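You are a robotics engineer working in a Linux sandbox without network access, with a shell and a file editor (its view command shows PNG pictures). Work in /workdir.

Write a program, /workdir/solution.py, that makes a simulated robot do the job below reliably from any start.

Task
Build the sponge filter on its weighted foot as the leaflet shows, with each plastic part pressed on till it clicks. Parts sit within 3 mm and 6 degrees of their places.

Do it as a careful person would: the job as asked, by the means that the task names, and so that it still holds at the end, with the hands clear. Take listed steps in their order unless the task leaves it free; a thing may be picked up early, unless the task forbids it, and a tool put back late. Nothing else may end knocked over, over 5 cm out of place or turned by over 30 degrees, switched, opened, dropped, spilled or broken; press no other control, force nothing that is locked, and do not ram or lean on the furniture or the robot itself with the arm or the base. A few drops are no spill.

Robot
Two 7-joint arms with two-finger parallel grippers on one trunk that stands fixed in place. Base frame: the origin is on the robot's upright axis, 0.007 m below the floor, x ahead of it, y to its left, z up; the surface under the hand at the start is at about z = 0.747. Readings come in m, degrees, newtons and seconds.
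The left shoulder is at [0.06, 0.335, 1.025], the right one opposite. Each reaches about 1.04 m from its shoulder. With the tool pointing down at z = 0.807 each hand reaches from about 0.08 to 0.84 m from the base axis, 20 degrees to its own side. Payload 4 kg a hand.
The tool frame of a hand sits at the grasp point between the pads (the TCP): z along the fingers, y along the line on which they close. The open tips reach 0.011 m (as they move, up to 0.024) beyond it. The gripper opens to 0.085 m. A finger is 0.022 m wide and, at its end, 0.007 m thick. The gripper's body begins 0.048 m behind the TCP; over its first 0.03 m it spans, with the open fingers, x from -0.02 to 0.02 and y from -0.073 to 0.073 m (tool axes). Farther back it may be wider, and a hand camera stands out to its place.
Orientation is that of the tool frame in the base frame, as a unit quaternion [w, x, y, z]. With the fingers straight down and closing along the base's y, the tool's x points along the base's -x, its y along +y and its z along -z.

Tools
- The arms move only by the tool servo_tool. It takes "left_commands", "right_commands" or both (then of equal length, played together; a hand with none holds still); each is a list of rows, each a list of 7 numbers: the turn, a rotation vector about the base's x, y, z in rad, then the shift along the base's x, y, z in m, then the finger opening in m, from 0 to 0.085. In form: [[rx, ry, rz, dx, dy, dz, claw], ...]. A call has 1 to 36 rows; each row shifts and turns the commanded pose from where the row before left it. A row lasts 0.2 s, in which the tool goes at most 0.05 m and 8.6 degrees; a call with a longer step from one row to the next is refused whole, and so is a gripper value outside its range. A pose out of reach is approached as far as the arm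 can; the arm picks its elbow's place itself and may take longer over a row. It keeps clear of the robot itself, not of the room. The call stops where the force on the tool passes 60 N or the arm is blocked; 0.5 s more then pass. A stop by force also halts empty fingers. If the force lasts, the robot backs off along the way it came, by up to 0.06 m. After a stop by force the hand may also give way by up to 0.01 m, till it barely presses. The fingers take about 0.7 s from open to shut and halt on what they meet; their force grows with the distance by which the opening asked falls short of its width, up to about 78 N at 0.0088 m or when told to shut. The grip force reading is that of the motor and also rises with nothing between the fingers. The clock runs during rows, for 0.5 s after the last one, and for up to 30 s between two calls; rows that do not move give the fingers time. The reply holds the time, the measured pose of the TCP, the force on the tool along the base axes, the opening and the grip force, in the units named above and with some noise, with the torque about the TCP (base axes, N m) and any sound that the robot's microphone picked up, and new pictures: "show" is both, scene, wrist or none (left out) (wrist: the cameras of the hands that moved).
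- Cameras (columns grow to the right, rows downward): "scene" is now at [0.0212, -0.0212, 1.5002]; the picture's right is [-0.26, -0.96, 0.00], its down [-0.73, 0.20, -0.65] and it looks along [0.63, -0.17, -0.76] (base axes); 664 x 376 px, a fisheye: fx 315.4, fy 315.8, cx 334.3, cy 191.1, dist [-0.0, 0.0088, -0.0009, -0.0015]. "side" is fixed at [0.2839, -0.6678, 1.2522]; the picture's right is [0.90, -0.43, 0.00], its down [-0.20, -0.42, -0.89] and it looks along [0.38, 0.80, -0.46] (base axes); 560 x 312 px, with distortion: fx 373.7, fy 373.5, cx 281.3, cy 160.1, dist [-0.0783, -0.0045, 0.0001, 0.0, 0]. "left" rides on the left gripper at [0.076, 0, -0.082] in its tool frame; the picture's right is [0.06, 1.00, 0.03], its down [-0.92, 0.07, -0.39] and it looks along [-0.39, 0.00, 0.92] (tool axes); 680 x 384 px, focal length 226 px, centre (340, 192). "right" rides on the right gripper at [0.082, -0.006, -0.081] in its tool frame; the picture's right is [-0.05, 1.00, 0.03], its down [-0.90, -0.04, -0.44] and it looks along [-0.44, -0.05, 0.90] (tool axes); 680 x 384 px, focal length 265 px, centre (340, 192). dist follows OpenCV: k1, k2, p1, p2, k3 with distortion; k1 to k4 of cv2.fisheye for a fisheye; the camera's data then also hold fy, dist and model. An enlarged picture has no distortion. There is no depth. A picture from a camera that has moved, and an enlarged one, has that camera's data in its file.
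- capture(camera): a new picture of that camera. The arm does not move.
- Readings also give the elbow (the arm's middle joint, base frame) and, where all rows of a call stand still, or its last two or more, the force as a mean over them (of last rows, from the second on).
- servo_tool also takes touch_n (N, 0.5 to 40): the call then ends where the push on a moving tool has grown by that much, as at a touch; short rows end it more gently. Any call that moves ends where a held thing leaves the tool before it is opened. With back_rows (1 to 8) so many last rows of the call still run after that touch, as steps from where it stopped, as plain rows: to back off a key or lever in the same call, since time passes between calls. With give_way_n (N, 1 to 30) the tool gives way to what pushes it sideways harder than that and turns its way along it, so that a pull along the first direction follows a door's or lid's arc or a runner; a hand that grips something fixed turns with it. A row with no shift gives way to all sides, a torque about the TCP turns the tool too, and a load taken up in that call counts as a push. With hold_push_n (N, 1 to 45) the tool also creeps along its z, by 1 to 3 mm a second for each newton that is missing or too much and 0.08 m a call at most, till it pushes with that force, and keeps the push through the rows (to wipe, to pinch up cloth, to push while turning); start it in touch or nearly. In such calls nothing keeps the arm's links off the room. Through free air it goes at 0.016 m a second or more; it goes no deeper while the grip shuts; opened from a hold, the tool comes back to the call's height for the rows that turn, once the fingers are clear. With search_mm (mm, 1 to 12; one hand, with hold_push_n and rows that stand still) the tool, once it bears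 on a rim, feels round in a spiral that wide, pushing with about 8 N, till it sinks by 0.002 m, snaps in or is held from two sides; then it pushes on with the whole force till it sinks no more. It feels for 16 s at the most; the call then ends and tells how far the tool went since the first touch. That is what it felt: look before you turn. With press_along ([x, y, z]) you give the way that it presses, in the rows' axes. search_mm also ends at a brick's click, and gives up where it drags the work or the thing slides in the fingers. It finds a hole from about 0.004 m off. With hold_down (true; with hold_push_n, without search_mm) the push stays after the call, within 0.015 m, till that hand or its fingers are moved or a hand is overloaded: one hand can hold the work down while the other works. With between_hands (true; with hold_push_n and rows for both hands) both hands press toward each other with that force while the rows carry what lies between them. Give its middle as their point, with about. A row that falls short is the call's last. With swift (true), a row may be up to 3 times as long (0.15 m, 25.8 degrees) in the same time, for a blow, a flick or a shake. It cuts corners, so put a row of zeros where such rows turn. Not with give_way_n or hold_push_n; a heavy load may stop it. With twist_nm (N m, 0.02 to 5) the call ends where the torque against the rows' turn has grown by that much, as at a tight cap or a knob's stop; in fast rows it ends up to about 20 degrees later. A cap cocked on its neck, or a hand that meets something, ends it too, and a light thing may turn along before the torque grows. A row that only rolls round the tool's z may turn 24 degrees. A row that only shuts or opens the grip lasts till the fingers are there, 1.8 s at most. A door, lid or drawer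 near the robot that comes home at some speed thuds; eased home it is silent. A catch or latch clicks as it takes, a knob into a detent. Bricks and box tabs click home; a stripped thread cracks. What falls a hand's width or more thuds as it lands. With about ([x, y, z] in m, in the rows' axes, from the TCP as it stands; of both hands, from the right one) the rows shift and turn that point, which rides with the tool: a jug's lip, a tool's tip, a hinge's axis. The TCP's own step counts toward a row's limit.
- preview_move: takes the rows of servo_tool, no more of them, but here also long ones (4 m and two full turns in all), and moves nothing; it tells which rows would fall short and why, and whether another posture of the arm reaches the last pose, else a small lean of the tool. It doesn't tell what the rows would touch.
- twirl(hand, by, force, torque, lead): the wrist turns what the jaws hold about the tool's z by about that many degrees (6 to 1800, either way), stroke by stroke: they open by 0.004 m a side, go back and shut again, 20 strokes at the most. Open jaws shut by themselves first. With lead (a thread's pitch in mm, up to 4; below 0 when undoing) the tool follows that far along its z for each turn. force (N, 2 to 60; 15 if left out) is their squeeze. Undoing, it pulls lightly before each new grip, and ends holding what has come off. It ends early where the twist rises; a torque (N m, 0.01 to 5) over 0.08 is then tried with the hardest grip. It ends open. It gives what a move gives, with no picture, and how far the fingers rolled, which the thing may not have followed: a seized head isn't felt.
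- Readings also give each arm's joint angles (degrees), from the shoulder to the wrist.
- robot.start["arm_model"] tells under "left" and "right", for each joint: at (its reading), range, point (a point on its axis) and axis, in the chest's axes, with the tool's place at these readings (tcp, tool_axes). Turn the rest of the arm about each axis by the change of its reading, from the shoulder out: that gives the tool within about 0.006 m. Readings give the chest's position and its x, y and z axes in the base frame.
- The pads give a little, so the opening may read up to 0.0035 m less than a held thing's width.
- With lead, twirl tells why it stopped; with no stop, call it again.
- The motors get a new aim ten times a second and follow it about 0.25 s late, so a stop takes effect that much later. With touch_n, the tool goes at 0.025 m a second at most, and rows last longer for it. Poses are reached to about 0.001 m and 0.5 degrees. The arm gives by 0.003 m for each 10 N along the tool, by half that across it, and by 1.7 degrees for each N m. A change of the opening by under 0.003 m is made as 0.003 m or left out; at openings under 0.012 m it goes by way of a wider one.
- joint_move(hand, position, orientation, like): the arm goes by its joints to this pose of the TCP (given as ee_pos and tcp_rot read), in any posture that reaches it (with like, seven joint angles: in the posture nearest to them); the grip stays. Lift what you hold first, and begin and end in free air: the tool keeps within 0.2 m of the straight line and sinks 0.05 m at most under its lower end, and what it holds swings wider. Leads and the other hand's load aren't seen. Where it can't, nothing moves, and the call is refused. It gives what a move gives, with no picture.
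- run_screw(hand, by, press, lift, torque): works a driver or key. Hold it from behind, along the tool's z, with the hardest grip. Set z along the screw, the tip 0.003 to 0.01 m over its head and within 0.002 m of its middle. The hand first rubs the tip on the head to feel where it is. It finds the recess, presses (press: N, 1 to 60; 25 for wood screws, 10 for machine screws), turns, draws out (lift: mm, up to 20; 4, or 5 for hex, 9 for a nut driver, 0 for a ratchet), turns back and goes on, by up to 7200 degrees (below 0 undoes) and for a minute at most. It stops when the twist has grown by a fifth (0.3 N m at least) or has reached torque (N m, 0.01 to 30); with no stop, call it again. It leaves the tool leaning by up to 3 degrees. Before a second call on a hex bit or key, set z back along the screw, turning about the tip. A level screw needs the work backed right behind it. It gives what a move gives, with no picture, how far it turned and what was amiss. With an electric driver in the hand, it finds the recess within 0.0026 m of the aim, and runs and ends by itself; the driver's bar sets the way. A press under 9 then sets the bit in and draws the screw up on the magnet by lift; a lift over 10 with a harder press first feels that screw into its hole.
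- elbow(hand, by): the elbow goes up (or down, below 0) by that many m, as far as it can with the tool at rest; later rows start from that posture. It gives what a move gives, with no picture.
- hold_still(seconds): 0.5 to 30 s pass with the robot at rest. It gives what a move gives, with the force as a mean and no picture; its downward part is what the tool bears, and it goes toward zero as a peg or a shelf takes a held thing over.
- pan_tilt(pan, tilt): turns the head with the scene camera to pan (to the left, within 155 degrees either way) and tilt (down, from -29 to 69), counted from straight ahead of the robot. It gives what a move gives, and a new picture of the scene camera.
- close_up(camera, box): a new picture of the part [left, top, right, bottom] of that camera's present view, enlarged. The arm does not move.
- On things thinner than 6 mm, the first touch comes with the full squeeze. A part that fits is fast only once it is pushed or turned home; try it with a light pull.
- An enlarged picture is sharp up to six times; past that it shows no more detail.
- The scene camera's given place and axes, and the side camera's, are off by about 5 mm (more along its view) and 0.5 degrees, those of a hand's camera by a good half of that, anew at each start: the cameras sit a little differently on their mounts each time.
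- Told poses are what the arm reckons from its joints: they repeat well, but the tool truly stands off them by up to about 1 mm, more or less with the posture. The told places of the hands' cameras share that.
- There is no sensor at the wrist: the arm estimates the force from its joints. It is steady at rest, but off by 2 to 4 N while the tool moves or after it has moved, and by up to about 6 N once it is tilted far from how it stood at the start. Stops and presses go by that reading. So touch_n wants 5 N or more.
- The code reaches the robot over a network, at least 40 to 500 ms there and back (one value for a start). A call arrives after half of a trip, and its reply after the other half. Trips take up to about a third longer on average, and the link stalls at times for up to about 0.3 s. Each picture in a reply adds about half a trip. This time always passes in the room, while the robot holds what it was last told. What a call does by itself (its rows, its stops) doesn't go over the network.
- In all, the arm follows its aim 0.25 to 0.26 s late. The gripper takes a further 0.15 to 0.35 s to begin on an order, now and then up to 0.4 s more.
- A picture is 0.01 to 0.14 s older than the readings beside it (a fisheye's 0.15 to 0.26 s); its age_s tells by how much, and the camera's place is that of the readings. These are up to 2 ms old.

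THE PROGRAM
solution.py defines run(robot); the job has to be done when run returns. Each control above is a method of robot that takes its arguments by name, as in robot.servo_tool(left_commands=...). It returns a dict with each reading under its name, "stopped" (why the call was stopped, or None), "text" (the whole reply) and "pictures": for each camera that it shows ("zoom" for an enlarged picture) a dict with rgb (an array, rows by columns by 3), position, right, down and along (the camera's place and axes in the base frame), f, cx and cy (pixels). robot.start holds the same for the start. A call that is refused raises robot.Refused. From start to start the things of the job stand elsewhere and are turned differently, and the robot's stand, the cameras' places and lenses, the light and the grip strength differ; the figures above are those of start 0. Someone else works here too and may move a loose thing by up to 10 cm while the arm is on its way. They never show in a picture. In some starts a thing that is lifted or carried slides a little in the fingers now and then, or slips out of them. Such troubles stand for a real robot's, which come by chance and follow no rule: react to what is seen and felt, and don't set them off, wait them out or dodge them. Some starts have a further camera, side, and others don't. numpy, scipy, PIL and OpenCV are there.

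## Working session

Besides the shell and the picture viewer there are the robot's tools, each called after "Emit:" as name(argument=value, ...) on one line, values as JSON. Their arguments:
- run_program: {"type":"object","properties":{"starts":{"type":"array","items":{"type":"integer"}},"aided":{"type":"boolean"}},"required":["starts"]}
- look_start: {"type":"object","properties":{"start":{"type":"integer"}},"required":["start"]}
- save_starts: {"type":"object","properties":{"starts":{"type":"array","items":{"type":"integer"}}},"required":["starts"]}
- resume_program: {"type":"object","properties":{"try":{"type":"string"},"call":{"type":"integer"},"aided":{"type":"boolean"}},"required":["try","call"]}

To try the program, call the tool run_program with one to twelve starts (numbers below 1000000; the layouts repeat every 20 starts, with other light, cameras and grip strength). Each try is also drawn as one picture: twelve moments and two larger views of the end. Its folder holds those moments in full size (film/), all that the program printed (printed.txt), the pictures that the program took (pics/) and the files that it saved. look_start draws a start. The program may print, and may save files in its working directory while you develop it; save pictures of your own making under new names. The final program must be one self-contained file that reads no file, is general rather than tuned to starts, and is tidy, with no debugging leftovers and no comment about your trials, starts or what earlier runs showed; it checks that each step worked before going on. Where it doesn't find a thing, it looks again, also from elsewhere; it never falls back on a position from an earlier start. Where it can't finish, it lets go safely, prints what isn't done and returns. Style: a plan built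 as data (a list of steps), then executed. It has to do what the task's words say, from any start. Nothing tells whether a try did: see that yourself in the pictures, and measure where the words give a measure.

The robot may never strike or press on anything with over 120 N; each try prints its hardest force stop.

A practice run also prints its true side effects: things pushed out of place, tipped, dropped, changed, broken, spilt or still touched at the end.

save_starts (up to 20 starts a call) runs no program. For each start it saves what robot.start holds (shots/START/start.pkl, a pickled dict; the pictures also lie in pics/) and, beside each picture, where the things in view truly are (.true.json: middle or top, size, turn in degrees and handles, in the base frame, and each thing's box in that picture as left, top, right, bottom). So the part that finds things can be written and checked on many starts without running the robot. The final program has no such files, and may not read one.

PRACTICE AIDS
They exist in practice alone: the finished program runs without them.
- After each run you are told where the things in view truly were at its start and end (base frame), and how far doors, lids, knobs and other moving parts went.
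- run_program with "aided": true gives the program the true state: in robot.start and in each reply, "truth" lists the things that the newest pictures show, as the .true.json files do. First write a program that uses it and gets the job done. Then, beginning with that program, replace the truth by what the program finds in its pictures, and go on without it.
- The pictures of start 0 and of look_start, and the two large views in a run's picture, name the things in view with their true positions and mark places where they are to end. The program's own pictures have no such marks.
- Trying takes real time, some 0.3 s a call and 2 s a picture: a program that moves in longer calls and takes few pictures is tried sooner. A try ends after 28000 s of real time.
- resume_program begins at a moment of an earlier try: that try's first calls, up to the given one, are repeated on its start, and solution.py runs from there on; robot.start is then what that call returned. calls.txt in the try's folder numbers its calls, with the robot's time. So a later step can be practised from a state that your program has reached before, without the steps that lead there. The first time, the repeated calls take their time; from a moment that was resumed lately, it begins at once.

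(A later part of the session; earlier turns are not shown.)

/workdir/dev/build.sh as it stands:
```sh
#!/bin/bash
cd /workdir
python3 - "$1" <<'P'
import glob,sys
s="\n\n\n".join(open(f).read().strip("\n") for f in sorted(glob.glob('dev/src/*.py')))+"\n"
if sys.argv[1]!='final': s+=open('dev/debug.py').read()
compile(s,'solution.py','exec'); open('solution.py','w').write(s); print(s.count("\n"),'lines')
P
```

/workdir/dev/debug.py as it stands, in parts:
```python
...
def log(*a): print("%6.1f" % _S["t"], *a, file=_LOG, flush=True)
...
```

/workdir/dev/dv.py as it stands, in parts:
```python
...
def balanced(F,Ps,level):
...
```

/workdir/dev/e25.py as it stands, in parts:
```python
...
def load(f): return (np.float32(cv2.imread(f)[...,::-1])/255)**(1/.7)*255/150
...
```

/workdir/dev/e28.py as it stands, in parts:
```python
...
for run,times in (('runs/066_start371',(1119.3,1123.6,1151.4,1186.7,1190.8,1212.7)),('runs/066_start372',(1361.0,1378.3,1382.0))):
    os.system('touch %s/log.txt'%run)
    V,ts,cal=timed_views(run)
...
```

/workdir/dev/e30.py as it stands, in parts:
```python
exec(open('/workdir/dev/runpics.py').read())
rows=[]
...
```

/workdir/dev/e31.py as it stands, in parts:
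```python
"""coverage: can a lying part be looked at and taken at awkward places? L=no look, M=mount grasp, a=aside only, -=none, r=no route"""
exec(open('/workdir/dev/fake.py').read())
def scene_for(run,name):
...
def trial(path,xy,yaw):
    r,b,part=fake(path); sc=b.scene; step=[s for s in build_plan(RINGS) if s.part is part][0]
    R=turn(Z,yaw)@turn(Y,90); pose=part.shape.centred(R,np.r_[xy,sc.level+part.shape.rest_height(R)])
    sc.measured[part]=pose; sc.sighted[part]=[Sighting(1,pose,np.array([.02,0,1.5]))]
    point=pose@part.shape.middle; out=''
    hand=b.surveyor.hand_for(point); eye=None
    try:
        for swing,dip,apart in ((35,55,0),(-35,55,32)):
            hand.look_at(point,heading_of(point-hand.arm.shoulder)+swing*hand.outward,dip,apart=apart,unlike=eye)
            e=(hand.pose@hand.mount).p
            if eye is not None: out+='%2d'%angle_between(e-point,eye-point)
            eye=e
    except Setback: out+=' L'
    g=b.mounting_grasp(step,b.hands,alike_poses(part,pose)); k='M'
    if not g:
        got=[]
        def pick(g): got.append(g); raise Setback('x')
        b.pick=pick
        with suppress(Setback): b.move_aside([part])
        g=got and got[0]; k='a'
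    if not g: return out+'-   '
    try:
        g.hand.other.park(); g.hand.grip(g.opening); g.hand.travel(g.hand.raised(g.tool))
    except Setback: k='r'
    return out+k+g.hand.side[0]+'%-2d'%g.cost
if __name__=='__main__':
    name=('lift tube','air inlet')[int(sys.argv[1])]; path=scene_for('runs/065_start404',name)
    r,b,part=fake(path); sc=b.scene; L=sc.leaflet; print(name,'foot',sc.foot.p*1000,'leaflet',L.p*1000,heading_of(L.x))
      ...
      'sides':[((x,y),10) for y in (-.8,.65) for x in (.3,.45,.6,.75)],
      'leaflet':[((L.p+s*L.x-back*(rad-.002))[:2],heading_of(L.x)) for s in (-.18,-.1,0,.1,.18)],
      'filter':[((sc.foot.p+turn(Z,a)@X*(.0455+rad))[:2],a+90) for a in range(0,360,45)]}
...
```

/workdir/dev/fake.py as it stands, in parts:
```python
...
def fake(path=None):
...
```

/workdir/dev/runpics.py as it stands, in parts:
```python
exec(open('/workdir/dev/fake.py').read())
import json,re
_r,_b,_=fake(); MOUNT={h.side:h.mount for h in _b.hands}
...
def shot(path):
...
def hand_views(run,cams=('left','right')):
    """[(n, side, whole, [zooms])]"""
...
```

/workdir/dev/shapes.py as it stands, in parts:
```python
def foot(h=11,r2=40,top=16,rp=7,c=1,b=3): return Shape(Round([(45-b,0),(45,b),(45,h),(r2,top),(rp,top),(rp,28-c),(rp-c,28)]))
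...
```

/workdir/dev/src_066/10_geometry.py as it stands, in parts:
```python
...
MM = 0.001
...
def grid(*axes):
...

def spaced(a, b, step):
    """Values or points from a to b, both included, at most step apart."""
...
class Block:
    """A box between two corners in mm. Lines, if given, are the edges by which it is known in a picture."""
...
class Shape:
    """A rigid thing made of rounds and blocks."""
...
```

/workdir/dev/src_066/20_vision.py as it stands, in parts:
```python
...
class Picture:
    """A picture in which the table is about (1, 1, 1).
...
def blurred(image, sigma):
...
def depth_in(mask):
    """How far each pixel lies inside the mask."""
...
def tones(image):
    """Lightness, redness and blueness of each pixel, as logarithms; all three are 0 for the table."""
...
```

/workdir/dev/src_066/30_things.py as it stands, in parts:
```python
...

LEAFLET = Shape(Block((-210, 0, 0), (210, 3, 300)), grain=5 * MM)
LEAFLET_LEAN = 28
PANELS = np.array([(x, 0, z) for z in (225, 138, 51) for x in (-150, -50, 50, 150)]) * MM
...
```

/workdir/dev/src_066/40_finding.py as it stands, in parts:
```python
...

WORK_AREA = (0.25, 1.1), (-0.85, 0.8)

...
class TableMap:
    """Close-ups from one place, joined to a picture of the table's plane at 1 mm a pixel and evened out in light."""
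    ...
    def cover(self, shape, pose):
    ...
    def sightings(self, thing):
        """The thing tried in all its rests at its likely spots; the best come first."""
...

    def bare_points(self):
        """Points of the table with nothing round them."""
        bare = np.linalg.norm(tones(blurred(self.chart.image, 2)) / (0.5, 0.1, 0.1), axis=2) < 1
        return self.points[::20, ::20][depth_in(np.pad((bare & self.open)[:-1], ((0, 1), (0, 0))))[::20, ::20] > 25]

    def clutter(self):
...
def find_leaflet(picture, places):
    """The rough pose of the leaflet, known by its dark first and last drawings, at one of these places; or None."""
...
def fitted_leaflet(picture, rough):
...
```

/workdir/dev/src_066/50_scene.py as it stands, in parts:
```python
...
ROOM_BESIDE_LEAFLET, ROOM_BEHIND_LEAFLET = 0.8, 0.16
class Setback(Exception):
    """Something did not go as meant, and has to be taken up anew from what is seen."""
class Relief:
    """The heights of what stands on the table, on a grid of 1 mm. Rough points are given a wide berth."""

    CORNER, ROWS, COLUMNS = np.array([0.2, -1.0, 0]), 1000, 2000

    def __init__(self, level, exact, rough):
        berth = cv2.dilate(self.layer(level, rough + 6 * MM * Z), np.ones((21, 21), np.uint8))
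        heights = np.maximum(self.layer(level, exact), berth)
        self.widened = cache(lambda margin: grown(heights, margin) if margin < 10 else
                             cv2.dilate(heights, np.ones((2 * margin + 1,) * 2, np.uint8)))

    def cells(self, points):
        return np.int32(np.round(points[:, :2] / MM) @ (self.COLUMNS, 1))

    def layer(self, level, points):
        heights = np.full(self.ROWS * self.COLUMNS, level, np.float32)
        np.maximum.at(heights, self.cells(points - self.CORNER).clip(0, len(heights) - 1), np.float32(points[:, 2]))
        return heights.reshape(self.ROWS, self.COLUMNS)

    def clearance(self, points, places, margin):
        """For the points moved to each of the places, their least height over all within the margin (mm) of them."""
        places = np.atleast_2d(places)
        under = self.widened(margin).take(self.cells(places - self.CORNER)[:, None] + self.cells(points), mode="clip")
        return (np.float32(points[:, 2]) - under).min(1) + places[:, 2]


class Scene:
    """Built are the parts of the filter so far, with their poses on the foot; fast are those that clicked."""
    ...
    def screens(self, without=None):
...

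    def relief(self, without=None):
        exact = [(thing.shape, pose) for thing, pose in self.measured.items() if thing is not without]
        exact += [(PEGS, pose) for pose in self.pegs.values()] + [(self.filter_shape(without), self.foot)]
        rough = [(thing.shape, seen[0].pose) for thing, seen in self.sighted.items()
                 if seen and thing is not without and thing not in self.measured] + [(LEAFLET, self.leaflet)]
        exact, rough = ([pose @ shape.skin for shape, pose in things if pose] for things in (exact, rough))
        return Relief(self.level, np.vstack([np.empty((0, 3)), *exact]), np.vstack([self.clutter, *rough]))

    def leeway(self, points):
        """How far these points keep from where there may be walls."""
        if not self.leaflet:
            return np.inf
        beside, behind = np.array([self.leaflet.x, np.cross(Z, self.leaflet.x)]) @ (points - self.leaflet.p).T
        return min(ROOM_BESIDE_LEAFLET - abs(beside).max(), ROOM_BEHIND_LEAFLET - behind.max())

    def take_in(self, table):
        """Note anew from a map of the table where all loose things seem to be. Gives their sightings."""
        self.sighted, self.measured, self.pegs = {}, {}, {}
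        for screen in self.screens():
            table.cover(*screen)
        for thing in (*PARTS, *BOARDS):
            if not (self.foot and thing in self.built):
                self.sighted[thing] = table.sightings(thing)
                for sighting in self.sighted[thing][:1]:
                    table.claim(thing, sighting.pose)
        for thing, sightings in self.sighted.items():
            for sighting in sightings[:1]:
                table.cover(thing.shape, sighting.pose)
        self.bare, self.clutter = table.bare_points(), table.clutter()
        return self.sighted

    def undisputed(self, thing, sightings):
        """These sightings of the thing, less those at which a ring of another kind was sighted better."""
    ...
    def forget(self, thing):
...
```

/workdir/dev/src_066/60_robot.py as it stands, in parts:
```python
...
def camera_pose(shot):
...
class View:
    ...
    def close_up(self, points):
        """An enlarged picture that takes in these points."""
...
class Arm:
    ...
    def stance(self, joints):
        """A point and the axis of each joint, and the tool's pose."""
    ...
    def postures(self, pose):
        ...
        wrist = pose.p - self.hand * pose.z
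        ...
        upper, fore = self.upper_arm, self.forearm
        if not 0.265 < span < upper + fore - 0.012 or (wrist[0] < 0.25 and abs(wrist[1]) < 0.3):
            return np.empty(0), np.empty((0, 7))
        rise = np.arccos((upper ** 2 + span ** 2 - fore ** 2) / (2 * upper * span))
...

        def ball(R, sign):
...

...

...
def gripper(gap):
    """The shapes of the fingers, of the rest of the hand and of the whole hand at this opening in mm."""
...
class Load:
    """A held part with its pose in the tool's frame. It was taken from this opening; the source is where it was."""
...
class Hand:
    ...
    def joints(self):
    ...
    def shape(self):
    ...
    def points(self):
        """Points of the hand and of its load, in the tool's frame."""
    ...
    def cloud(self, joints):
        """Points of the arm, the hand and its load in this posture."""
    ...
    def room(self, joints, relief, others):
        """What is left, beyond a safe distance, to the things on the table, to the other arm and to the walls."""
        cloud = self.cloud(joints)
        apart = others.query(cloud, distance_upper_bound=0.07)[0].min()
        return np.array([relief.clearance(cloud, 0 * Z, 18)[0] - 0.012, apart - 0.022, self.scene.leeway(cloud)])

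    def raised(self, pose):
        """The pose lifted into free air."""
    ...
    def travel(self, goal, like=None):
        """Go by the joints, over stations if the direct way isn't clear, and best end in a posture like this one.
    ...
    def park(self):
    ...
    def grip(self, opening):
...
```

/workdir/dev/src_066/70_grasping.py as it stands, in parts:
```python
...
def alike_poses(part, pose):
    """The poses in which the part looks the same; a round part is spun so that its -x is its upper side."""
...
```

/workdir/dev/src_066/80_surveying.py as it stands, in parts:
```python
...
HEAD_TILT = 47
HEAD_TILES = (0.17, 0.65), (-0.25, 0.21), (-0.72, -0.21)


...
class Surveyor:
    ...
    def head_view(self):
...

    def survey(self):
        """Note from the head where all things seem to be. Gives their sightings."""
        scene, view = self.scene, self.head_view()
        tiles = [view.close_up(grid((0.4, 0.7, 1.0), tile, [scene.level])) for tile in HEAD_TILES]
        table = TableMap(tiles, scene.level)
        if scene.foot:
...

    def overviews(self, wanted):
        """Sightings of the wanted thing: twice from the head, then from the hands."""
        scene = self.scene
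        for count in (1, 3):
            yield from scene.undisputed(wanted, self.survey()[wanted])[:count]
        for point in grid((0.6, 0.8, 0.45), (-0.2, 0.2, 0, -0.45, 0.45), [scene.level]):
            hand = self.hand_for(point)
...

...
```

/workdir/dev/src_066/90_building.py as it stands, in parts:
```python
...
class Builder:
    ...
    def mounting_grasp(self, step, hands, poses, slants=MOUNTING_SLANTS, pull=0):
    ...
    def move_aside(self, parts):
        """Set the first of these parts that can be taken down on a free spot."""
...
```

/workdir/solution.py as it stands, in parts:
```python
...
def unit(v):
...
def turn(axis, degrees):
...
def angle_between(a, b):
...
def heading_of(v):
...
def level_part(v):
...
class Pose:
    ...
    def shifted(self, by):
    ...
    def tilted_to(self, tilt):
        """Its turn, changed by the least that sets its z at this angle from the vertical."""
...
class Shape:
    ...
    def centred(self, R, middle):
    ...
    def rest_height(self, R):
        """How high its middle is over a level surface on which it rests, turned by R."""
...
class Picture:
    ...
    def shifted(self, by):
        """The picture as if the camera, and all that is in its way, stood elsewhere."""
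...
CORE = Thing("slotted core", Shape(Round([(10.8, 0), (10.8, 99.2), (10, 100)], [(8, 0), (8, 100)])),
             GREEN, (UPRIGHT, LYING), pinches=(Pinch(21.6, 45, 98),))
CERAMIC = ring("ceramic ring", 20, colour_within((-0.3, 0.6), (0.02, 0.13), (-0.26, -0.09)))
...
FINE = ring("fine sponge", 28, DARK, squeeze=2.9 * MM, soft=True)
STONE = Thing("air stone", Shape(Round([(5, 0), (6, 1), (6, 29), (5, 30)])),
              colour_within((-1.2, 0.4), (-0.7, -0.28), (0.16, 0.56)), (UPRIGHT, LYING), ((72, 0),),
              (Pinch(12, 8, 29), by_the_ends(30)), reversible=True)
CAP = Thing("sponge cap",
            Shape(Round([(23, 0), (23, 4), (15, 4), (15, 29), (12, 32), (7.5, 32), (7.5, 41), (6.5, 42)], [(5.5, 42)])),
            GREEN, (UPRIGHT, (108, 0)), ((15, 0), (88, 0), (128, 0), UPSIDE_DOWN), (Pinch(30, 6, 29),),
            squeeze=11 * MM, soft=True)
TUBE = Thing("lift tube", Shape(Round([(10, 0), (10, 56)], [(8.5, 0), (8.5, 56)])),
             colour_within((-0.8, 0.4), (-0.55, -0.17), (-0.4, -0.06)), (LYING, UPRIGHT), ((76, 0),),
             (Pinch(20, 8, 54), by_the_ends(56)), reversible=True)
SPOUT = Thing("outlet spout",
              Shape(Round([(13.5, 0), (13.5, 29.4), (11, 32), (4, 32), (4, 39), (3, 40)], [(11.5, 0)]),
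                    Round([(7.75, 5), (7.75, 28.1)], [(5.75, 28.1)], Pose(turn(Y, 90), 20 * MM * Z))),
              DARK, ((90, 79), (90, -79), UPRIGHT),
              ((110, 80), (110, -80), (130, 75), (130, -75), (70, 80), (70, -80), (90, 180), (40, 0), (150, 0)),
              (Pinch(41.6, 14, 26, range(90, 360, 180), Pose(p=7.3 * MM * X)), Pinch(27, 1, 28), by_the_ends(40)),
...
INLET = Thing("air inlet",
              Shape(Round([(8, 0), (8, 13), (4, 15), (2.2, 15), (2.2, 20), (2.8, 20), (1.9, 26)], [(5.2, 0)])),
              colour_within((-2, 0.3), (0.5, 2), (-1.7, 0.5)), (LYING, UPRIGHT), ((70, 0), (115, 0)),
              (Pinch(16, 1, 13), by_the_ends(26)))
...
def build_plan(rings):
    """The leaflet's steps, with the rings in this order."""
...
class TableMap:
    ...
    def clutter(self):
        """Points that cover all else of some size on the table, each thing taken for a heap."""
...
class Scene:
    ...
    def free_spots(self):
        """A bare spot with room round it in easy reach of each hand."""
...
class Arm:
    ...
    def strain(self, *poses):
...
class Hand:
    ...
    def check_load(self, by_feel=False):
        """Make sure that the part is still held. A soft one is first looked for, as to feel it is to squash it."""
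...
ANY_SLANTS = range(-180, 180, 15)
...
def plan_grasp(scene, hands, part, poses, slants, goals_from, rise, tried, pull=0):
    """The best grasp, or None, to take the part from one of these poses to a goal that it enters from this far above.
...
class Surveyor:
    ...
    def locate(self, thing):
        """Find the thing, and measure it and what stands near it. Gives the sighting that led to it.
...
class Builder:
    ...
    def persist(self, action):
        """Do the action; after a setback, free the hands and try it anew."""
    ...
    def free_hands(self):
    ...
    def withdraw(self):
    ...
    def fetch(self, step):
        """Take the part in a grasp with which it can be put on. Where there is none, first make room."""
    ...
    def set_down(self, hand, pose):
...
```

```bash
cd /workdir && grep -n "def depth_in" -A4 dev/src/20_vision.py && grep -n "def grown" -A4 dev/src/20_vision.py && python3 - <<'E'
import sys; sys.path.insert(0,'/workdir/dev'); from ed import *
sub(40,"WORK_AREA = (0.25, 1.1), (-0.85, 0.8)","WORK_AREA = (0.17, 1.1), (-0.85, 0.8)")
sub(40,'''    def bare_points(self):
        """Points of the table with nothing round them."""
        bare = np.linalg.norm(tones(blurred(self.chart.image, 2)) / (0.5, 0.1, 0.1), axis=2) < 1
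        return self.points[::20, ::20][depth_in(np.pad((bare & self.open)[:-1], ((0, 1), (0, 0))))[::20, ::20] > 25]
''','''    def bare(self):
        """A mask of the table where nothing is within 25 mm."""
        plain = np.linalg.norm(tones(blurred(self.chart.image, 2)) / (0.5, 0.1, 0.1), axis=2) < 1
        return depth_in(np.pad((plain & self.open)[:-1], ((0, 1), (0, 0)))) > 25

    def bare_points(self):
        return self.points[::20, ::20][self.bare()[::20, ::20]]

    def top(self):
        """A mask of the table's top, with a rim for things that hang over its edge."""
        outside, bare = np.ones(self.open.shape, np.uint8), cv2.findNonZero(np.uint8(self.bare()))
        return self.open if bare is None else depth_in(cv2.fillConvexPoly(outside, cv2.convexHull(bare), 0)) < 45
''')
sub(50,"np.array([0.2, -1.0, 0]), 1000, 2000","np.array([0.1, -1.0, 0]), 1100, 2000")
sub(50,'''        """How far these points keep from where there may be walls."""
        if not self.leaflet:
            return np.inf
        beside, behind = np.array([self.leaflet.x, np.cross(Z, self.leaflet.x)]) @ (points - self.leaflet.p).T
        return min(ROOM_BESIDE_LEAFLET - abs(beside).max(), ROOM_BEHIND_LEAFLET - behind.max())
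''','''        """How far each of these points keeps from where there may be walls."""
        if not self.leaflet:
            return np.inf
        beside, behind = ((points - self.leaflet.p) @ axis for axis in (self.leaflet.x, np.cross(Z, self.leaflet.x)))
        return np.minimum(ROOM_BESIDE_LEAFLET - abs(beside), ROOM_BEHIND_LEAFLET - behind)
''')
sub(60,'''        apart = others.query(cloud, distance_upper_bound=0.07)[0].min()
        return np.array([relief.clearance(cloud, 0 * Z, 18)[0] - 0.012, apart - 0.022, self.scene.leeway(cloud)])
''','''        apart, leeway = others.query(cloud, distance_upper_bound=0.07)[0].min(), np.min(self.scene.leeway(cloud))
        return np.array([relief.clearance(cloud, 0 * Z, 18)[0] - 0.012, apart - 0.022, leeway])
''')
sub(50,'''        """Note anew from a map of the table where all loose things seem to be. Gives their sightings."""
        self.sighted, self.measured, self.pegs = {}, {}, {}
        for screen in self.screens():
            table.cover(*screen)
''','''        """Note anew from a map of the table where all loose things seem to be. Gives their sightings.

        What shows beyond the table's edge and far from the walls is the floor, and is left out.
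        """
        self.sighted, self.measured, self.pegs = {}, {}, {}
        for screen in self.screens():
            table.cover(*screen)
        table.open &= table.top() | (self.leeway(table.points) < 0.15)
''')
sub(50,'''    def relief(self, without=None):
''','''    def relief(self, without=None):
        """The leaflet's lower edge is left to touch, so that a part that has rolled against it can be taken."""
''')
sub(50,'''                 if seen and thing is not without and thing not in self.measured] + [(LEAFLET, self.leaflet)]''',
'''                 if seen and thing is not without and thing not in self.measured] + [(UPPER_LEAFLET, self.leaflet)]''')
sub(30,'''LEAFLET = Shape(Block((-210, 0, 0), (210, 3, 300)), grain=5 * MM)
''','''LEAFLET, UPPER_LEAFLET = (Shape(Block((-210, 0, low), (210, 3, 300)), grain=5 * MM) for low in (0, 45))
''')
sub(80,'''HEAD_TILES = (0.17, 0.65), (-0.25, 0.21), (-0.72, -0.21)
''','''FAR_STRIP, NEAR_STRIP = (0.4, 0.7, 1.0), (0.17, 0.4)
HEAD_TILES = (0.17, 0.65), (-0.25, 0.21), (-0.72, -0.21)
''')
sub(80,'''    def survey(self):
        """Note from the head where all things seem to be. Gives their sightings."""
        scene, view = self.scene, self.head_view()
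        tiles = [view.close_up(grid((0.4, 0.7, 1.0), tile, [scene.level])) for tile in HEAD_TILES]
''','''    def survey(self, strips=(FAR_STRIP,)):
        """Note from the head where all things in these strips of the table seem to be. Gives their sightings."""
        scene, view = self.scene, self.head_view()
        tiles = [view.close_up(grid(strip, tile, [scene.level])) for strip in strips for tile in HEAD_TILES]
''')
sub(80,'''        """Sightings of the wanted thing: twice from the head, then from the hands."""
        scene = self.scene
        for count in (1, 3):
            yield from scene.undisputed(wanted, self.survey()[wanted])[:count]
''','''        """Sightings of the wanted thing: from the head, again up to the table's near edge, then from the hands."""
        scene = self.scene
        yield from scene.undisputed(wanted, self.survey()[wanted])[:1]
        yield from scene.undisputed(wanted, self.survey((FAR_STRIP, NEAR_STRIP))[wanted])[:3]
''')
E
cat > dev/e32.py <<'E'
"""old vs new take_in on the first head surveys of recent runs: do the top sightings and on-table clutter stay the same?"""
exec(open('/workdir/dev/runpics.py').read())
ims=[]
def mk(s): return Picture(np.float32(s['rgb'])/150,camera_pose(s),s['f'],np.array([s['cx'],s['cy']])-.5,fisheye=s['dist'] if s.get('model')=='fisheye' else None,doubt=.0007,screens=tuple((gripper(85)[2],h.rest) for h in _b.hands))
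runs=[r for r in sorted(glob.glob('runs/06[056]_*')) if os.path.isdir(r+'/pics')]
for run in runs[int(sys.argv[1])::2]:
    os.system('touch %s/log.txt'%run)
    V=hand_views(run,('scene',))[0]; st=run.split('start')[-1]; level=.74
    lv=[v for v in V if len(v[3])==2][0]; v=[v for v in V if len(v[3])==3][0]
    Ps=balanced(mk(shot(lv[2])),[mk(shot(z)) for z in lv[3]],level)
    L=fitted_leaflet(Ps[1],find_leaflet(Ps[0],grid(spaced(0.6, 1.05, 0.008), spaced(-0.45, 0.45, 0.008), [level])))
    M=TableMap(balanced(mk(shot(v[2])),[mk(shot(z)) for z in v[3]],level),level); sc=Scene(); sc.leaflet=L; M.cover(LEAFLET,L)
    t=time.time(); keep=M.top()|(sc.leeway(M.points)<.15); t=time.time()-t
    ch=(255*np.clip(M.chart.image*.6,0,1)**.7).astype('uint8')[...,::-1].copy(); cut=M.open&~keep; ch[cut]=(255,0,255)
    ch[cv2.morphologyEx(np.uint8(M.top()),cv2.MORPH_GRADIENT,np.ones((7,7)))>0]=(0,255,255)
    im=cv2.resize(ch,(310,175),interpolation=cv2.INTER_AREA); cv2.putText(im,st,(130,150),0,.5,(0,0,0),1); ims.append(im); print(st,cut.sum(),'%.2f'%t,end='; ')
pickle.dump(ims,open('/tmp/ims%s.pkl'%sys.argv[1],'wb'))
E
dev/both dev/e32.py; python3 - <<'E'
import pickle,cv2,numpy as np
I=pickle.load(open('/tmp/ims0.pkl','rb'))+pickle.load(open('/tmp/ims1.pkl','rb')); I+=[0*I[0]]*(-len(I)%5)
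cv2.imwrite('/tmp/a.png',np.vstack([np.hstack(I[i:i+5]) for i in range(0,len(I),5)]))
E
```

```text
186:def depth_in(mask):
187-    """How far each pixel lies inside the mask."""
188-    return cv2.distanceTransform(np.uint8(mask), cv2.DIST_L2, 5)
189-
190-
182:def grown(mask, pixels):
183-    return cv2.dilate(mask, cv2.getStructuringElement(cv2.MORPH_ELLIPSE, (2 * pixels + 1,) * 2))
184-
185-
186-def depth_in(mask):
403 0 0.24; 368 7780 0.35; 372 0 0.19; 374 0 0.17; 376 3285 0.18; 378 25354 0.22; 380 0 0.22; 404 41719 0.19; 371 22 0.18; 373 0 0.14; 375 0 0.19; 377 0 0.16; 379 0 0.18; 381 0 0.15; 
```

View /tmp/a.png

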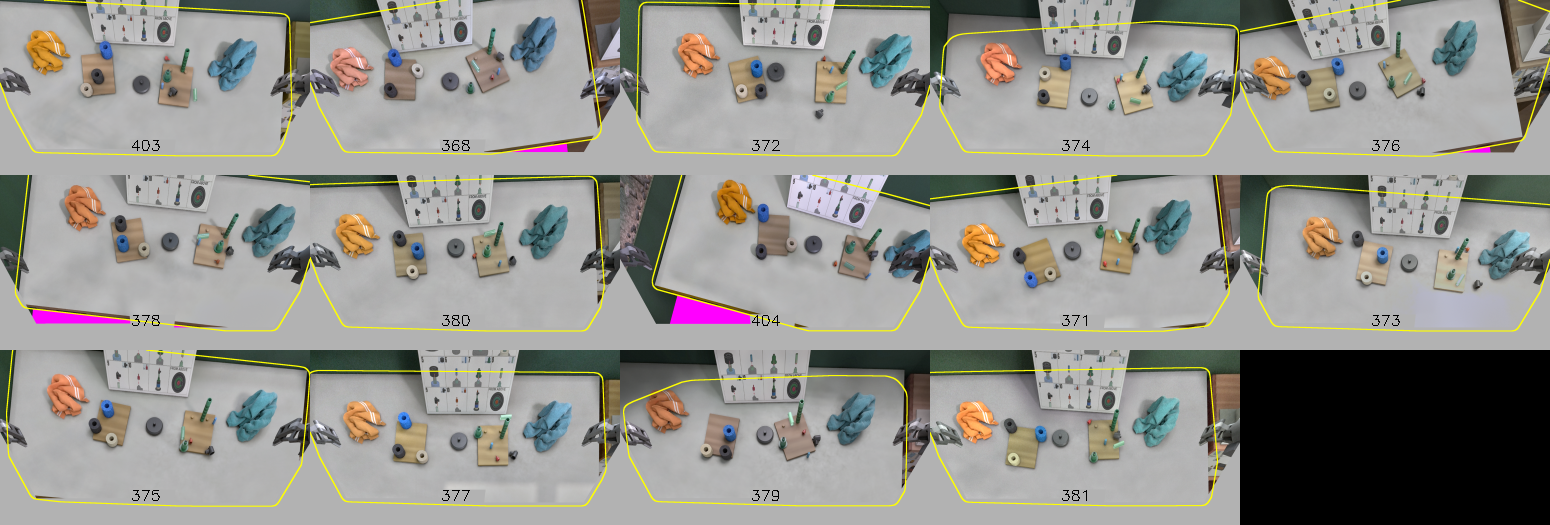

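```bash
cd /workdir && python3 - <<'E'
import sys; sys.path.insert(0,'/workdir/dev'); from ed import *
sub(50,'''        """The leaflet's lower edge is left to touch, so that a part that has rolled against it can be taken."""
''','''        """Where a part has rolled against the leaflet, the leaflet's lower edge is left to the sense of touch."""
        against = any(self.leeway(pose @ thing.shape.middle) < ROOM_BEHIND_LEAFLET + 0.025
                      for thing, pose in self.measured.items())
''')
sub(50,'''                 if seen and thing is not without and thing not in self.measured] + [(UPPER_LEAFLET, self.leaflet)]
''','''                 if seen and thing is not without and thing not in self.measured]
        rough += [(UPPER_LEAFLET if against else LEAFLET, self.leaflet)]
''')
sub('/workdir/dev/e31.py',"path=scene_for('runs/065_start404',name)","path=scene_for(os.environ.get('RUN','runs/065_start404'),name)")
sub('/workdir/dev/e31.py',"back*(rad-.002)","back*(.6*rad)")
E
RUN=runs/065_start403 timeout 280 dev/both dev/e31.py;  RUN=runs/057_start331 timeout 280 dev/both dev/e31.py leaflet filter
```

```text
lift tube foot [640.4  47.1 741.6] leaflet [864.5  84.4 741.6] -92.78376117922804
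near.20  | 50rr2  | 57Mr4  | 33rl3  | 48Ml5  | 33Mr7  | 49Mr5  | 65rr3  | 61Ml2 
near.25  | 33Mr2  | 62Mr3  | 29Ml3  | 46Ml2  | 33Mr2  | 45Mr2  | 65Ml4  | 61Ml2 
near.32  | 33Mr2  | 50Mr2  | 53Ml2  | 55Ml2  | 31Ml1  | 70Mr2  | 60Ml3  | 58Ml1 
sides    | 14Mr2  | 14Mr2  | 20Mr2  | 20Mr5  | 50Ml2  | 50Ml2  | 40Ml2  | 34-   
leaflet  | 34al8  | 36al8  | 40al9  | 31ar9  | 32ar8 
filter   | 40-    | 34al8  | 40al5  | 45al5  | 36ar5  | 36ar5  | 37ar5  | 34-   
110s
air inlet foot [640.4  47.1 741.6] leaflet [864.5  84.4 741.6] -92.78376117922804
near.20  | 50rr4  | 57Mr11 | 33rl7  | 48Ml11 | 33Mr10 | 49Mr11 | 65rr6  | 61Ml6 
near.25  | 33Mr4  | 62Mr6  | 33Ml7  | 46Ml7  | 33Mr6  | 45Mr6  | 65rr6  | 61Ml5 
near.32  | 33Mr5  | 50Mr5  | 53Ml6  | 55Ml4  | 31Ml4  | 70Mr5  | 60Ml7  | 58Ml4 
sides    | 14Mr4  | 14Mr8  | 20Mr5  | 20-    | 50Ml4  | 50Ml4  | 40Ml4  | 34-   
leaflet  | 34al11 | 31al12 | 44al12 | 31ar14 | 32ar10
filter   | 40-    | 40-    | 40al8  | 45al8  | 36ar7  | 45ar8  | 37ar8  | 34-   
108s
lift tube foot [700.3  37.3 741.3] leaflet [849.2  63.1 741.3] -85.95097999173575
leaflet  | 40al7  | 34al7  | 31-    | 32al7  | 32ar7 
filter   | 40-    | 34-    | 40al6  | 40al5  | 40al5  | 37ar5  | 37ar5  | 32-   
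29s
air inlet foot [700.3  37.3 741.3] leaflet [849.2  63.1 741.3] -85.95097999173575
leaflet  | 34al10 | 34al10 | 39-    | 31al10 | 32ar12
filter   | 40-    | 40-    | 40al10 | 40al10 | 40al8  | 37al8  | 37ar8  | 32-   
25s
```

```bash
cd /workdir && python3 - <<'E'
import sys; sys.path.insert(0,'/workdir/dev'); from ed import *
f='/workdir/dev/e31.py'
s=open(f).read()
a=s.index("    g=b.mounting_grasp"); z=s.index("if __name__")
s=s[:a]+'''    for n in range(8):
        for h in b.hands:
            try: h.park()
            except Setback: return out+'P'
        g=b.mounting_grasp(step,b.hands,alike_poses(part,pose)); k='M'
        if not g:
            got=[]
            def pick(g): got.append(g); raise Setback('x')
            b.pick=pick
            with suppress(Setback): b.move_aside([part])
            g=got and got[0]; k='a'
        if not g: return out+'-   '
        b.tried.append(g); h=g.hand
        try:
            h.grip(g.opening); h.travel(h.raised(g.tool))
        except Setback: out+='x'+h.side[0]; continue
        sc.forget(part); h.load=Load(part,g.hold.inverse,g.width,g.opening,pose)
        try: h.travel(h.raised(g.goal@g.hold))
        except Setback: k='C'
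        return out+k+h.side[0]+'%-2d'%g.cost
    return out
'''+s[z:]
s=s.replace("sets={","sets={'under':[((x,y),a) for x,a in ((.2,90),(.24,80)) for y in (-.45,-.38,-.3,-.22,.3,.4)],")
open(f,'w').write(s)
E
RUN=runs/065_start403 timeout 560 dev/both dev/e31.py under
```

```text
lift tube foot [640.4  47.1 741.6] leaflet [864.5  84.4 741.6] -92.78376117922804
under    | 53Mr5  | 68xlxlxlxlMr5  | 33xlxlxlxlxlxlxlxl | 43Ml4  | 35xrxrxrxrxrxrxrxr | 65xrxrxrMl5  | 57Ml4  | 60xlMl4  | 32xlxlMl4  | 46Ml4  | 33Mr3  | 65Ml5 
160s
air inlet foot [640.4  47.1 741.6] leaflet [864.5  84.4 741.6] -92.78376117922804
under    | 53ar6  | 68xlxlxlxlxlxlxlxl | 33Ml6  | 48Ml11 | 35Mr6  | 65xrxrxrxrxrxrxrxr | 57Mr11 | 62Ml8  | 32Ml6  | 46Ml10 | 33Mr6  | 65xrxrxrxrxrxrxrxr
132s
```

```bash
cd /workdir && cat > dev/e33.py <<'E'
__name__='x'; exec(open('/workdir/dev/e31.py').read().replace("exec(open('/workdir/dev/fake.py').read())","__name__='__main__'; exec(open('/workdir/dev/fake.py').read()); __name__='x'"))
path=scene_for('runs/065_start403','lift tube')
_route=Hand.route; N=[0]
def route(s,goal,last):
    r=_route(s,goal,last)
    if not r:
        N[0]+=1
        if N[0]%3==1: print('   noroute',s.side,'goal',goal.p*1000,'wrist',(goal.p-s.arm.hand*goal.z)*1000,'from',s.joints.round(),'to',last.round(),'room',s.room(last,s.scene.relief(),KDTree(s.other.cloud(s.other.joints)))*1000)
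        if N[0]%9==0: raise KeyError
    return r
Hand.route=route
for xy in ((.2,-.3),(.2,.3),(.2,.4),(.2,-.38)):
    print(xy)
    with suppress(KeyError): print(trial(path,xy,90))
r,b,p=fake(path); h=b.hands[1]; print(h.arm.stance(h.joints)[0][1::2]*1000, h.arm.low, h.arm.high)
E
OMP_NUM_THREADS=1 python3 dev/e33.py
```

```text
(0.2, -0.3)
   noroute left goal [ 200.  -316.1  806.6] wrist [ 200.  -353.8 1113.8] from [-19. -12.   1. 120.   0.  52.   0.] to [ 69.  73. -42.  33.  40.  89.  -1.] room [  8.   19.5 250.7]
   noroute left goal [ 200.  -316.1  806.6] wrist [ 200.  -353.8 1113.8] from [-19. -12.   1. 120.   0.  52.   0.] to [ 69.  73. -42.  33.  40.  89.  -1.] room [  8.   19.5 250.7]
   noroute left goal [ 200.  -283.1  807. ] wrist [ 200.  -336.9 1111.8] from [-19. -12.   1. 120.   0.  52.   0.] to [  69.   68.  -32.   41. -149.  -86.   -0.] room [  8.   23.4 297. ]
(0.2, 0.3)
   noroute right goal [200.  316.1 806.6] wrist [ 200.   353.8 1113.8] from [-19. -12.   1. 120.   0.  52.   0.] to [ 69.  73. -42.  33.  40.  89.  -1.] room [  8.   19.5 295.3]
   noroute right goal [200.  316.1 806.6] wrist [ 200.   353.8 1113.8] from [-19. -12.   1. 120.   0.  52.   0.] to [ 69.  73. -42.  33.  40.  89.  -1.] room [  8.   19.5 295.3]
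   noroute right goal [200.  283.1 807. ] wrist [ 200.   336.9 1111.8] from [-19. -12.   1. 120.   0.  52.   0.] to [  69.   68.  -32.   41. -149.  -86.   -0.] room [  8.   23.3 295.3]
(0.2, 0.4)
   noroute right goal [200.  416.9 807. ] wrist [ 200.   363.1 1111.8] from [-19. -12.   1. 120.   0.  52.   0.] to [ 70.  76. -51.  28.  50.  76.  -1.] room [  8.   12.9 295.4]
   noroute right goal [200.  416.9 807. ] wrist [ 200.   363.1 1111.8] from [-19. -12.   1. 120.   0.  52.   0.] to [ 70.  76. -51.  28.  50.  76.  -1.] room [  8.   12.9 295.4]
   noroute right goal [200.  383.9 806.6] wrist [ 200.   346.2 1113.8] from [-19. -12.   1. 120.   0.  52.   0.] to [  69.   71.  -37.   37. -145.  -72.   -1.] room [  8.   17.8 295.3]
(0.2, -0.38)
   noroute left goal [ 200.  -396.9  807. ] wrist [ 200.  -343.1 1111.8] from [-19. -12.   1. 120.   0.  52.   0.] to [ 68.  70. -37.  38.  36.  68.  -1.] room [  8.   19.2 206.1]
   noroute left goal [ 200.  -396.9  807. ] wrist [ 200.  -343.1 1111.8] from [-19. -12.   1. 120.   0.  52.   0.] to [ 68.  70. -37.  38.  36.  68.  -1.] room [  8.   19.2 206.1]
   noroute left goal [ 200.  -363.9  806.6] wrist [ 200.  -326.2 1113.8] from [-19. -12.   1. 120.   0.  52.   0.] to [  68.   66.  -33.   46. -149.  -67.   -1.] room [  8.   24.4 277.2]
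[[  58.3 -335.2 1025. ]
 [ -22.9 -307.1 1436.9]
 [ 260.5 -404.  1340.8]] [-175. -126. -175.    2. -175. -117. -175.] [175. 126. 175. 145. 175. 117. 175.]
```

```bash
cd /workdir && python3 - <<'E'
import sys; sys.path.insert(0,'/workdir/dev'); from ed import *
sub(60,'''        if not 0.265 < span < upper + fore - 0.012 or (wrist[0] < 0.25 and abs(wrist[1]) < 0.3):
''','''        near_trunk = wrist[0] < 0.25 and wrist[1] * np.sign(self.shoulder[1]) < 0.3
        if near_trunk or not 0.265 < span < upper + fore - 0.012:
''')
E
RUN=runs/065_start403 timeout 560 dev/both dev/e31.py under
```

```text
lift tube foot [640.4  47.1 741.6] leaflet [864.5  84.4 741.6] -92.78376117922804
under    | 53Mr5  | 68Mr5  | 33Ml7  | 43Ml7  | 35Mr7  | 65Ml5  | 57Ml4  | 60Ml4  | 32Ml4  | 46Mr4  | 33Ml5  | 65Ml5 
21s
air inlet foot [640.4  47.1 741.6] leaflet [864.5  84.4 741.6] -92.78376117922804
under    | 53ar6  | 68ar6  | 33Ml12 | 48Ml11 | 35Mr11 | 65al7  | 57Mr11 | 62Ml10 | 32Ml10 | 46Ml10 | 33Mr11 | 65al7 
23s
```

```bash
cd /workdir && cat > dev/place.py <<'E'


# ================================================================ PRACTICE: set parts down gently at awkward places, then fetch them
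def _place(b, part, where, k):
    global LEAFLET
    sc = b.scene; L = sc.leaflet; back = np.cross(Z, L.x); rad = part.shape.radius
    lying = part in (TUBE, INLET, STONE, CORE); yaw = heading_of(L.x)
    if where == "edge":
        b.surveyor.survey((FAR_STRIP, NEAR_STRIP))
        col = sc.bare[abs(sc.bare[:, 1] - k) < 0.025]; spot = col[col[:, 0].argmin()] - (0.018 if lying else 0.005) * back
    elif where == "leaflet":
        spot = L.p + k * L.x - back * (0.6 * rad + 0.003)
    b.surveyor.locate(part)
    if where == "cloth":
        c = sc.clutter[(sc.clutter[:, 1] * k > 0) & (sc.leeway(sc.clutter) > 0.12)]; c = c[np.linalg.norm(c[:, :2] - (0.5, 0), axis=1).argmin()]
        out = unit(level_part(np.array([0.5, 0, 0]) - c)); spot = c + out * (rad + 0.004); yaw = heading_of(out) + 90
        sc.clutter = sc.clutter[np.linalg.norm(level_part(sc.clutter - spot), axis=1) > 0.07]
    spot = np.r_[spot[:2], sc.level]
    def goals(pose):
        if lying:
            R0 = pose.tilted_to(90); Rs = [turn(Z, yaw - heading_of(R0[:, 2]) + a) @ R0 @ turn(Z, s) for a in (0, 180) for s in range(0, 360, 15)]
        else:
            tilt = angle_between(Z, pose.z); R0 = pose.tilted_to(min([r[0] for r in part.rests] + [180] * part.reversible, key=lambda r: abs(r - tilt)))
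            Rs = [turn(Z, a) @ R0 for a in range(0, 360, 30)]
        return [part.shape.centred(R, spot + (part.shape.rest_height(R) + MM) * Z) for R in Rs]
    full = LEAFLET
    if where == "leaflet": LEAFLET = UPPER_LEAFLET
    g = plan_grasp(sc, b.hands, part, alike_poses(part, sc.measured[part]), ANY_SLANTS, goals, 0.06, [])
    LEAFLET = full
    if not g: raise Setback("PLACE no grasp")
    b.pick(g); b.set_down(g.hand, g.goal); b.tried.clear(); log("PLACED", part.name, where, spot / MM)
_JOBS = [[(INLET, "edge", -0.22), (TUBE, "leaflet", 0.15), (CERAMIC, "edge", 0.2), (STONE, "edge", 0.0), (TUBE, "cloth", -1)],
         [(TUBE, "edge", -0.35), (INLET, "leaflet", 0.17), (CORE, "edge", 0.05), (SPOUT, "edge", -0.1), (INLET, "cloth", -1)],
         [(INLET, "edge", 0.0), (STONE, "leaflet", 0.16), (FINE, "edge", 0.3), (TUBE, "edge", -0.05), (CAP, "edge", -0.2)],
         [(TUBE, "leaflet", 0.12), (INLET, "edge", -0.45), (STONE, "edge", -0.3), (CORE, "leaflet", 0.15), (STONE, "cloth", -1)]]
def _run(robot):
    b = Builder(robot); plan = build_plan(b.persist(b.surveyor.begin))
    n = int(np.argmin([np.linalg.norm(b.scene.foot.p[:2] - f) for f in _FEET]))
    for part, where, k in _JOBS[n]:
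        log("=====", part.name, where, k); _S["sb"] = 0
        try: _place(b, part, where, k)
        except Setback as s: print("place failed", part.name, where, s); b.free_hands(); continue
        for attempt in range(3):
            try:
                g = b.fetch([s for s in plan if s.part is part][0]); h = g.hand; pose = h.load.source
                h.travel(h.raised(g.goal.shifted(0.1 * Z) @ g.hold)); h.check_load()
                print("FETCHED", part.name, where, attempt)
                goals = [part.shape.centred(turn(Z, a) @ pose.R, s + (part.shape.rest_height(pose.R) + MM) * Z) for s in b.scene.free_spots() for a in range(0, 360, 30)]
                h.load.source = min(goals, key=lambda p: h.arm.strain(p @ g.hold)); b.set_down(h, h.load.source); break
            except Setback as s:
                print("Setback", s); b.free_hands()
                if "to be found" in str(s): break
    b.withdraw()
_FEET = [(0.703, -0.028), (0.741, -0.113), (0.624, 0.177), (0.699, 0.025)]
E
dev/build.sh && cat dev/place.py >> solution.py && python3 -c "compile(open('solution.py').read(),'s','exec')"
```

```text
2335 lines
```

Emit:
run_program(starts=[372,378,376,380], aided=true)

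```text
start 372: the program ran to its end; ended at 1278 s after 580 calls; force stops 0; side effects: none; picture: runs/068_start372/film.png
truly, at the start (base frame, m): weighted filter foot middle [0.703, -0.028, 0.76], turned 144.0 degrees; ceramic ring middle [0.592, 0.147, 0.765], turned -155.0 degrees; coarse sponge middle [0.7, 0.07, 0.773], turned -71.0 degrees; fine sponge middle [0.589, 0.048, 0.769], turned -102.0 degrees; air stone middle [0.699, -0.312, 0.77], turned -76.0 degrees; slotted core middle [0.701, -0.376, 0.805], turned -60.0 degrees; sponge cap middle [0.566, -0.307, 0.776], turned 76.0 degrees; lift tube middle [0.623, -0.366, 0.766], turned -149.0 degrees; outlet spout middle [0.487, -0.256, 0.758], turned -43.0 degrees; air inlet middle [0.773, -0.28, 0.754], turned 82.0 degrees; sponge board middle [0.665, 0.117, 0.751], turned -76.0 degrees; tube board middle [0.651, -0.319, 0.755], turned -93.0 degrees; teal t-shirt middle [0.743, -0.595, 0.781], its own corners (two of the hem, then the upper outer ends) [[0.767, -0.656, 0.748], [0.72, -0.604, 0.748], [0.756, -0.49, 0.748], [0.783, -0.572, 0.747]], the middle of its top edge [0.765, -0.58, 0.823], 17% lying open
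truly, at the end (base frame, m): weighted filter foot middle [0.703, -0.028, 0.76], turned 144.0 degrees; ceramic ring middle [0.442, -0.102, 0.756], turned -161.0 degrees; coarse sponge middle [0.7, 0.07, 0.773], turned -71.0 degrees; fine sponge middle [0.589, 0.048, 0.769], turned -102.0 degrees; air stone middle [0.483, 0.038, 0.753], turned -33.0 degrees; slotted core middle [0.701, -0.376, 0.805], turned -60.0 degrees; sponge cap middle [0.566, -0.307, 0.776], turned 76.0 degrees; lift tube middle [0.618, -0.139, 0.757], turned 176.0 degrees; outlet spout middle [0.487, -0.256, 0.758], turned -43.0 degrees; air inlet middle [0.525, -0.097, 0.755], turned -145.0 degrees; tube board middle [0.651, -0.319, 0.755], turned -93.0 degrees
Setback the air inlet is not in the fingers
FETCHED air inlet edge 1
Setback the air inlet is not in the fingers
FETCHED air inlet edge 2
FETCHED lift tube leaflet 0
FETCHED ceramic ring edge 0
FETCHED air stone edge 0
FETCHED lift tube cloth 0

start 378: the program ran to its end; ended at 1207 s after 484 calls; force stops 0; side effects: none; picture: runs/068_start378/film.png
truly, at the start (base frame, m): weighted filter foot middle [0.741, -0.113, 0.759], turned -100.0 degrees; ceramic ring middle [0.688, 0.025, 0.764], turned 6.0 degrees; coarse sponge middle [0.712, 0.134, 0.772], turned 104.0 degrees; fine sponge middle [0.82, 0.146, 0.768], turned -148.0 degrees; air stone middle [0.724, -0.259, 0.769], turned 28.0 degrees; slotted core middle [0.765, -0.402, 0.804], turned -3.0 degrees; sponge cap middle [0.7, -0.365, 0.775], turned -179.0 degrees; lift tube middle [0.758, -0.282, 0.764], turned -97.0 degrees; outlet spout middle [0.686, -0.426, 0.759], turned -10.0 degrees; air inlet middle [0.63, -0.354, 0.762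], turned 45.0 degrees; sponge board middle [0.751, 0.105, 0.75], turned -81.0 degrees; tube board middle [0.718, -0.333, 0.754], turned -100.0 degrees; teal t-shirt middle [0.775, -0.624, 0.78], its own corners (two of the hem, then the upper outer ends) [[0.792, -0.687, 0.747], [0.751, -0.631, 0.747], [0.798, -0.52, 0.747], [0.816, -0.604, 0.746]], the middle of its top edge [0.798, -0.611, 0.822], 17% lying open
truly, at the end (base frame, m): weighted filter foot middle [0.74, -0.133, 0.759], turned -100.0 degrees; ceramic ring middle [0.688, 0.025, 0.764], turned 6.0 degrees; coarse sponge middle [0.712, 0.134, 0.772], turned 104.0 degrees; fine sponge middle [0.82, 0.146, 0.768], turned -148.0 degrees; air stone middle [0.724, -0.259, 0.769], turned 28.0 degrees; slotted core middle [0.561, 0.02, 0.756], turned 145.0 degrees; sponge cap middle [0.7, -0.365, 0.775], turned -179.0 degrees; lift tube middle [0.519, 0.1, 0.755], turned 114.0 degrees; outlet spout middle [0.518, 0.207, 0.757], turned 100.0 degrees; air inlet middle [0.521, -0.102, 0.753], turned -33.0 degrees
Setback: the weighted foot is no longer where it was.
FETCHED lift tube edge 0
FETCHED air inlet leaflet 0
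FETCHED slotted core edge 0
FETCHED outlet spout edge 0
FETCHED air inlet cloth 0

start 376: the program ran to its end; ended at 903 s after 407 calls; force stops 0; side effects: none; picture: runs/068_start376/film.png
truly, at the start (base frame, m): weighted filter foot middle [0.624, 0.177, 0.744], turned -45.0 degrees; ceramic ring middle [0.59, 0.319, 0.749], turned 142.0 degrees; coarse sponge middle [0.735, 0.276, 0.753], turned 96.0 degrees; fine sponge middle [0.673, 0.451, 0.753], turned 143.0 degrees; air stone middle [0.743, 0.035, 0.754], turned 152.0 degrees; slotted core middle [0.805, -0.035, 0.789], turned -154.0 degrees; sponge cap middle [0.657, -0.003, 0.76], turned -167.0 degrees; lift tube middle [0.676, -0.088, 0.749], turned 65.0 degrees; outlet spout middle [0.615, -0.157, 0.742], turned 87.0 degrees; air inlet middle [0.67, -0.168, 0.747], turned 30.0 degrees; sponge board middle [0.633, 0.369, 0.735], turned -80.0 degrees; tube board middle [0.716, -0.052, 0.739], turned -61.0 degrees
truly, at the end (base frame, m): weighted filter foot middle [0.624, 0.177, 0.744], turned -45.0 degrees; ceramic ring middle [0.522, 0.101, 0.74], turned 142.0 degrees; coarse sponge middle [0.735, 0.276, 0.753], turned 96.0 degrees; fine sponge middle [0.233, 0.319, 0.744], turned -126.0 degrees; air stone middle [0.743, 0.035, 0.754], turned 152.0 degrees; slotted core middle [0.805, -0.035, 0.789], turned -154.0 degrees; sponge cap middle [0.46, 0.2, 0.751], turned 103.0 degrees; lift tube middle [0.5, -0.021, 0.741], turned -139.0 degrees; outlet spout middle [0.615, -0.157, 0.742], turned 87.0 degrees; air inlet middle [0.5, -0.1, 0.738], turned -141.0 degrees; sponge board middle [0.633, 0.369, 0.735], turned -80.0 degrees
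FETCHED air inlet edge 0
place failed air stone leaflet PLACE no grasp
FETCHED fine sponge edge 0
FETCHED lift tube edge 0
FETCHED sponge cap edge 0

start 380: the program ran to its end; ended at 601 s after 211 calls; force stops 0; side effects: none; picture: runs/068_start380/film.png
truly, at the start (base frame, m): weighted filter foot middle [0.699, 0.025, 0.761], turned 95.0 degrees; ceramic ring middle [0.561, 0.247, 0.766], turned -110.0 degrees; coarse sponge middle [0.662, 0.219, 0.774], turned -134.0 degrees; fine sponge middle [0.729, 0.312, 0.77], turned -41.0 degrees; air stone middle [0.606, -0.201, 0.771], turned 71.0 degrees; slotted core middle [0.719, -0.184, 0.806], turned -46.0 degrees; sponge cap middle [0.671, -0.136, 0.777], turned -17.0 degrees; lift tube middle [0.764, -0.148, 0.766], turned 15.0 degrees; outlet spout middle [0.63, -0.273, 0.761], turned -4.0 degrees; air inlet middle [0.66, -0.075, 0.758], turned 83.0 degrees; sponge board middle [0.662, 0.268, 0.752], turned -83.0 degrees; tube board middle [0.669, -0.159, 0.756], turned -80.0 degrees; teal t-shirt middle [0.767, -0.436, 0.782], its own corners (two of the hem, then the upper outer ends) [[0.795, -0.495, 0.749], [0.745, -0.446, 0.748], [0.774, -0.33, 0.749], [0.806, -0.41, 0.748]], the middle of its top edge [0.788, -0.419, 0.824], 17% lying open
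truly, at the end (base frame, m): weighted filter foot middle [0.699, 0.025, 0.761], turned 95.0 degrees; ceramic ring middle [0.561, 0.247, 0.766], turned -110.0 degrees; coarse sponge middle [0.662, 0.219, 0.774], turned -134.0 degrees; fine sponge middle [0.729, 0.312, 0.77], turned -41.0 degrees; air stone middle [0.607, -0.201, 0.771], turned 71.0 degrees; slotted core middle [0.719, -0.185, 0.806], turned -46.0 degrees; sponge cap middle [0.671, -0.136, 0.777], turned -17.0 degrees; lift tube middle [0.767, -0.148, 0.766], turned 16.0 degrees; outlet spout middle [0.63, -0.273, 0.761], turned -4.0 degrees; air inlet middle [0.48, -0.099, 0.755], turned 93.0 degrees
place failed lift tube leaflet PLACE no grasp
FETCHED air inlet edge 0
place failed air stone edge PLACE no grasp
place failed slotted core leaflet PLACE no grasp
place failed air stone cloth PLACE no grasp
```

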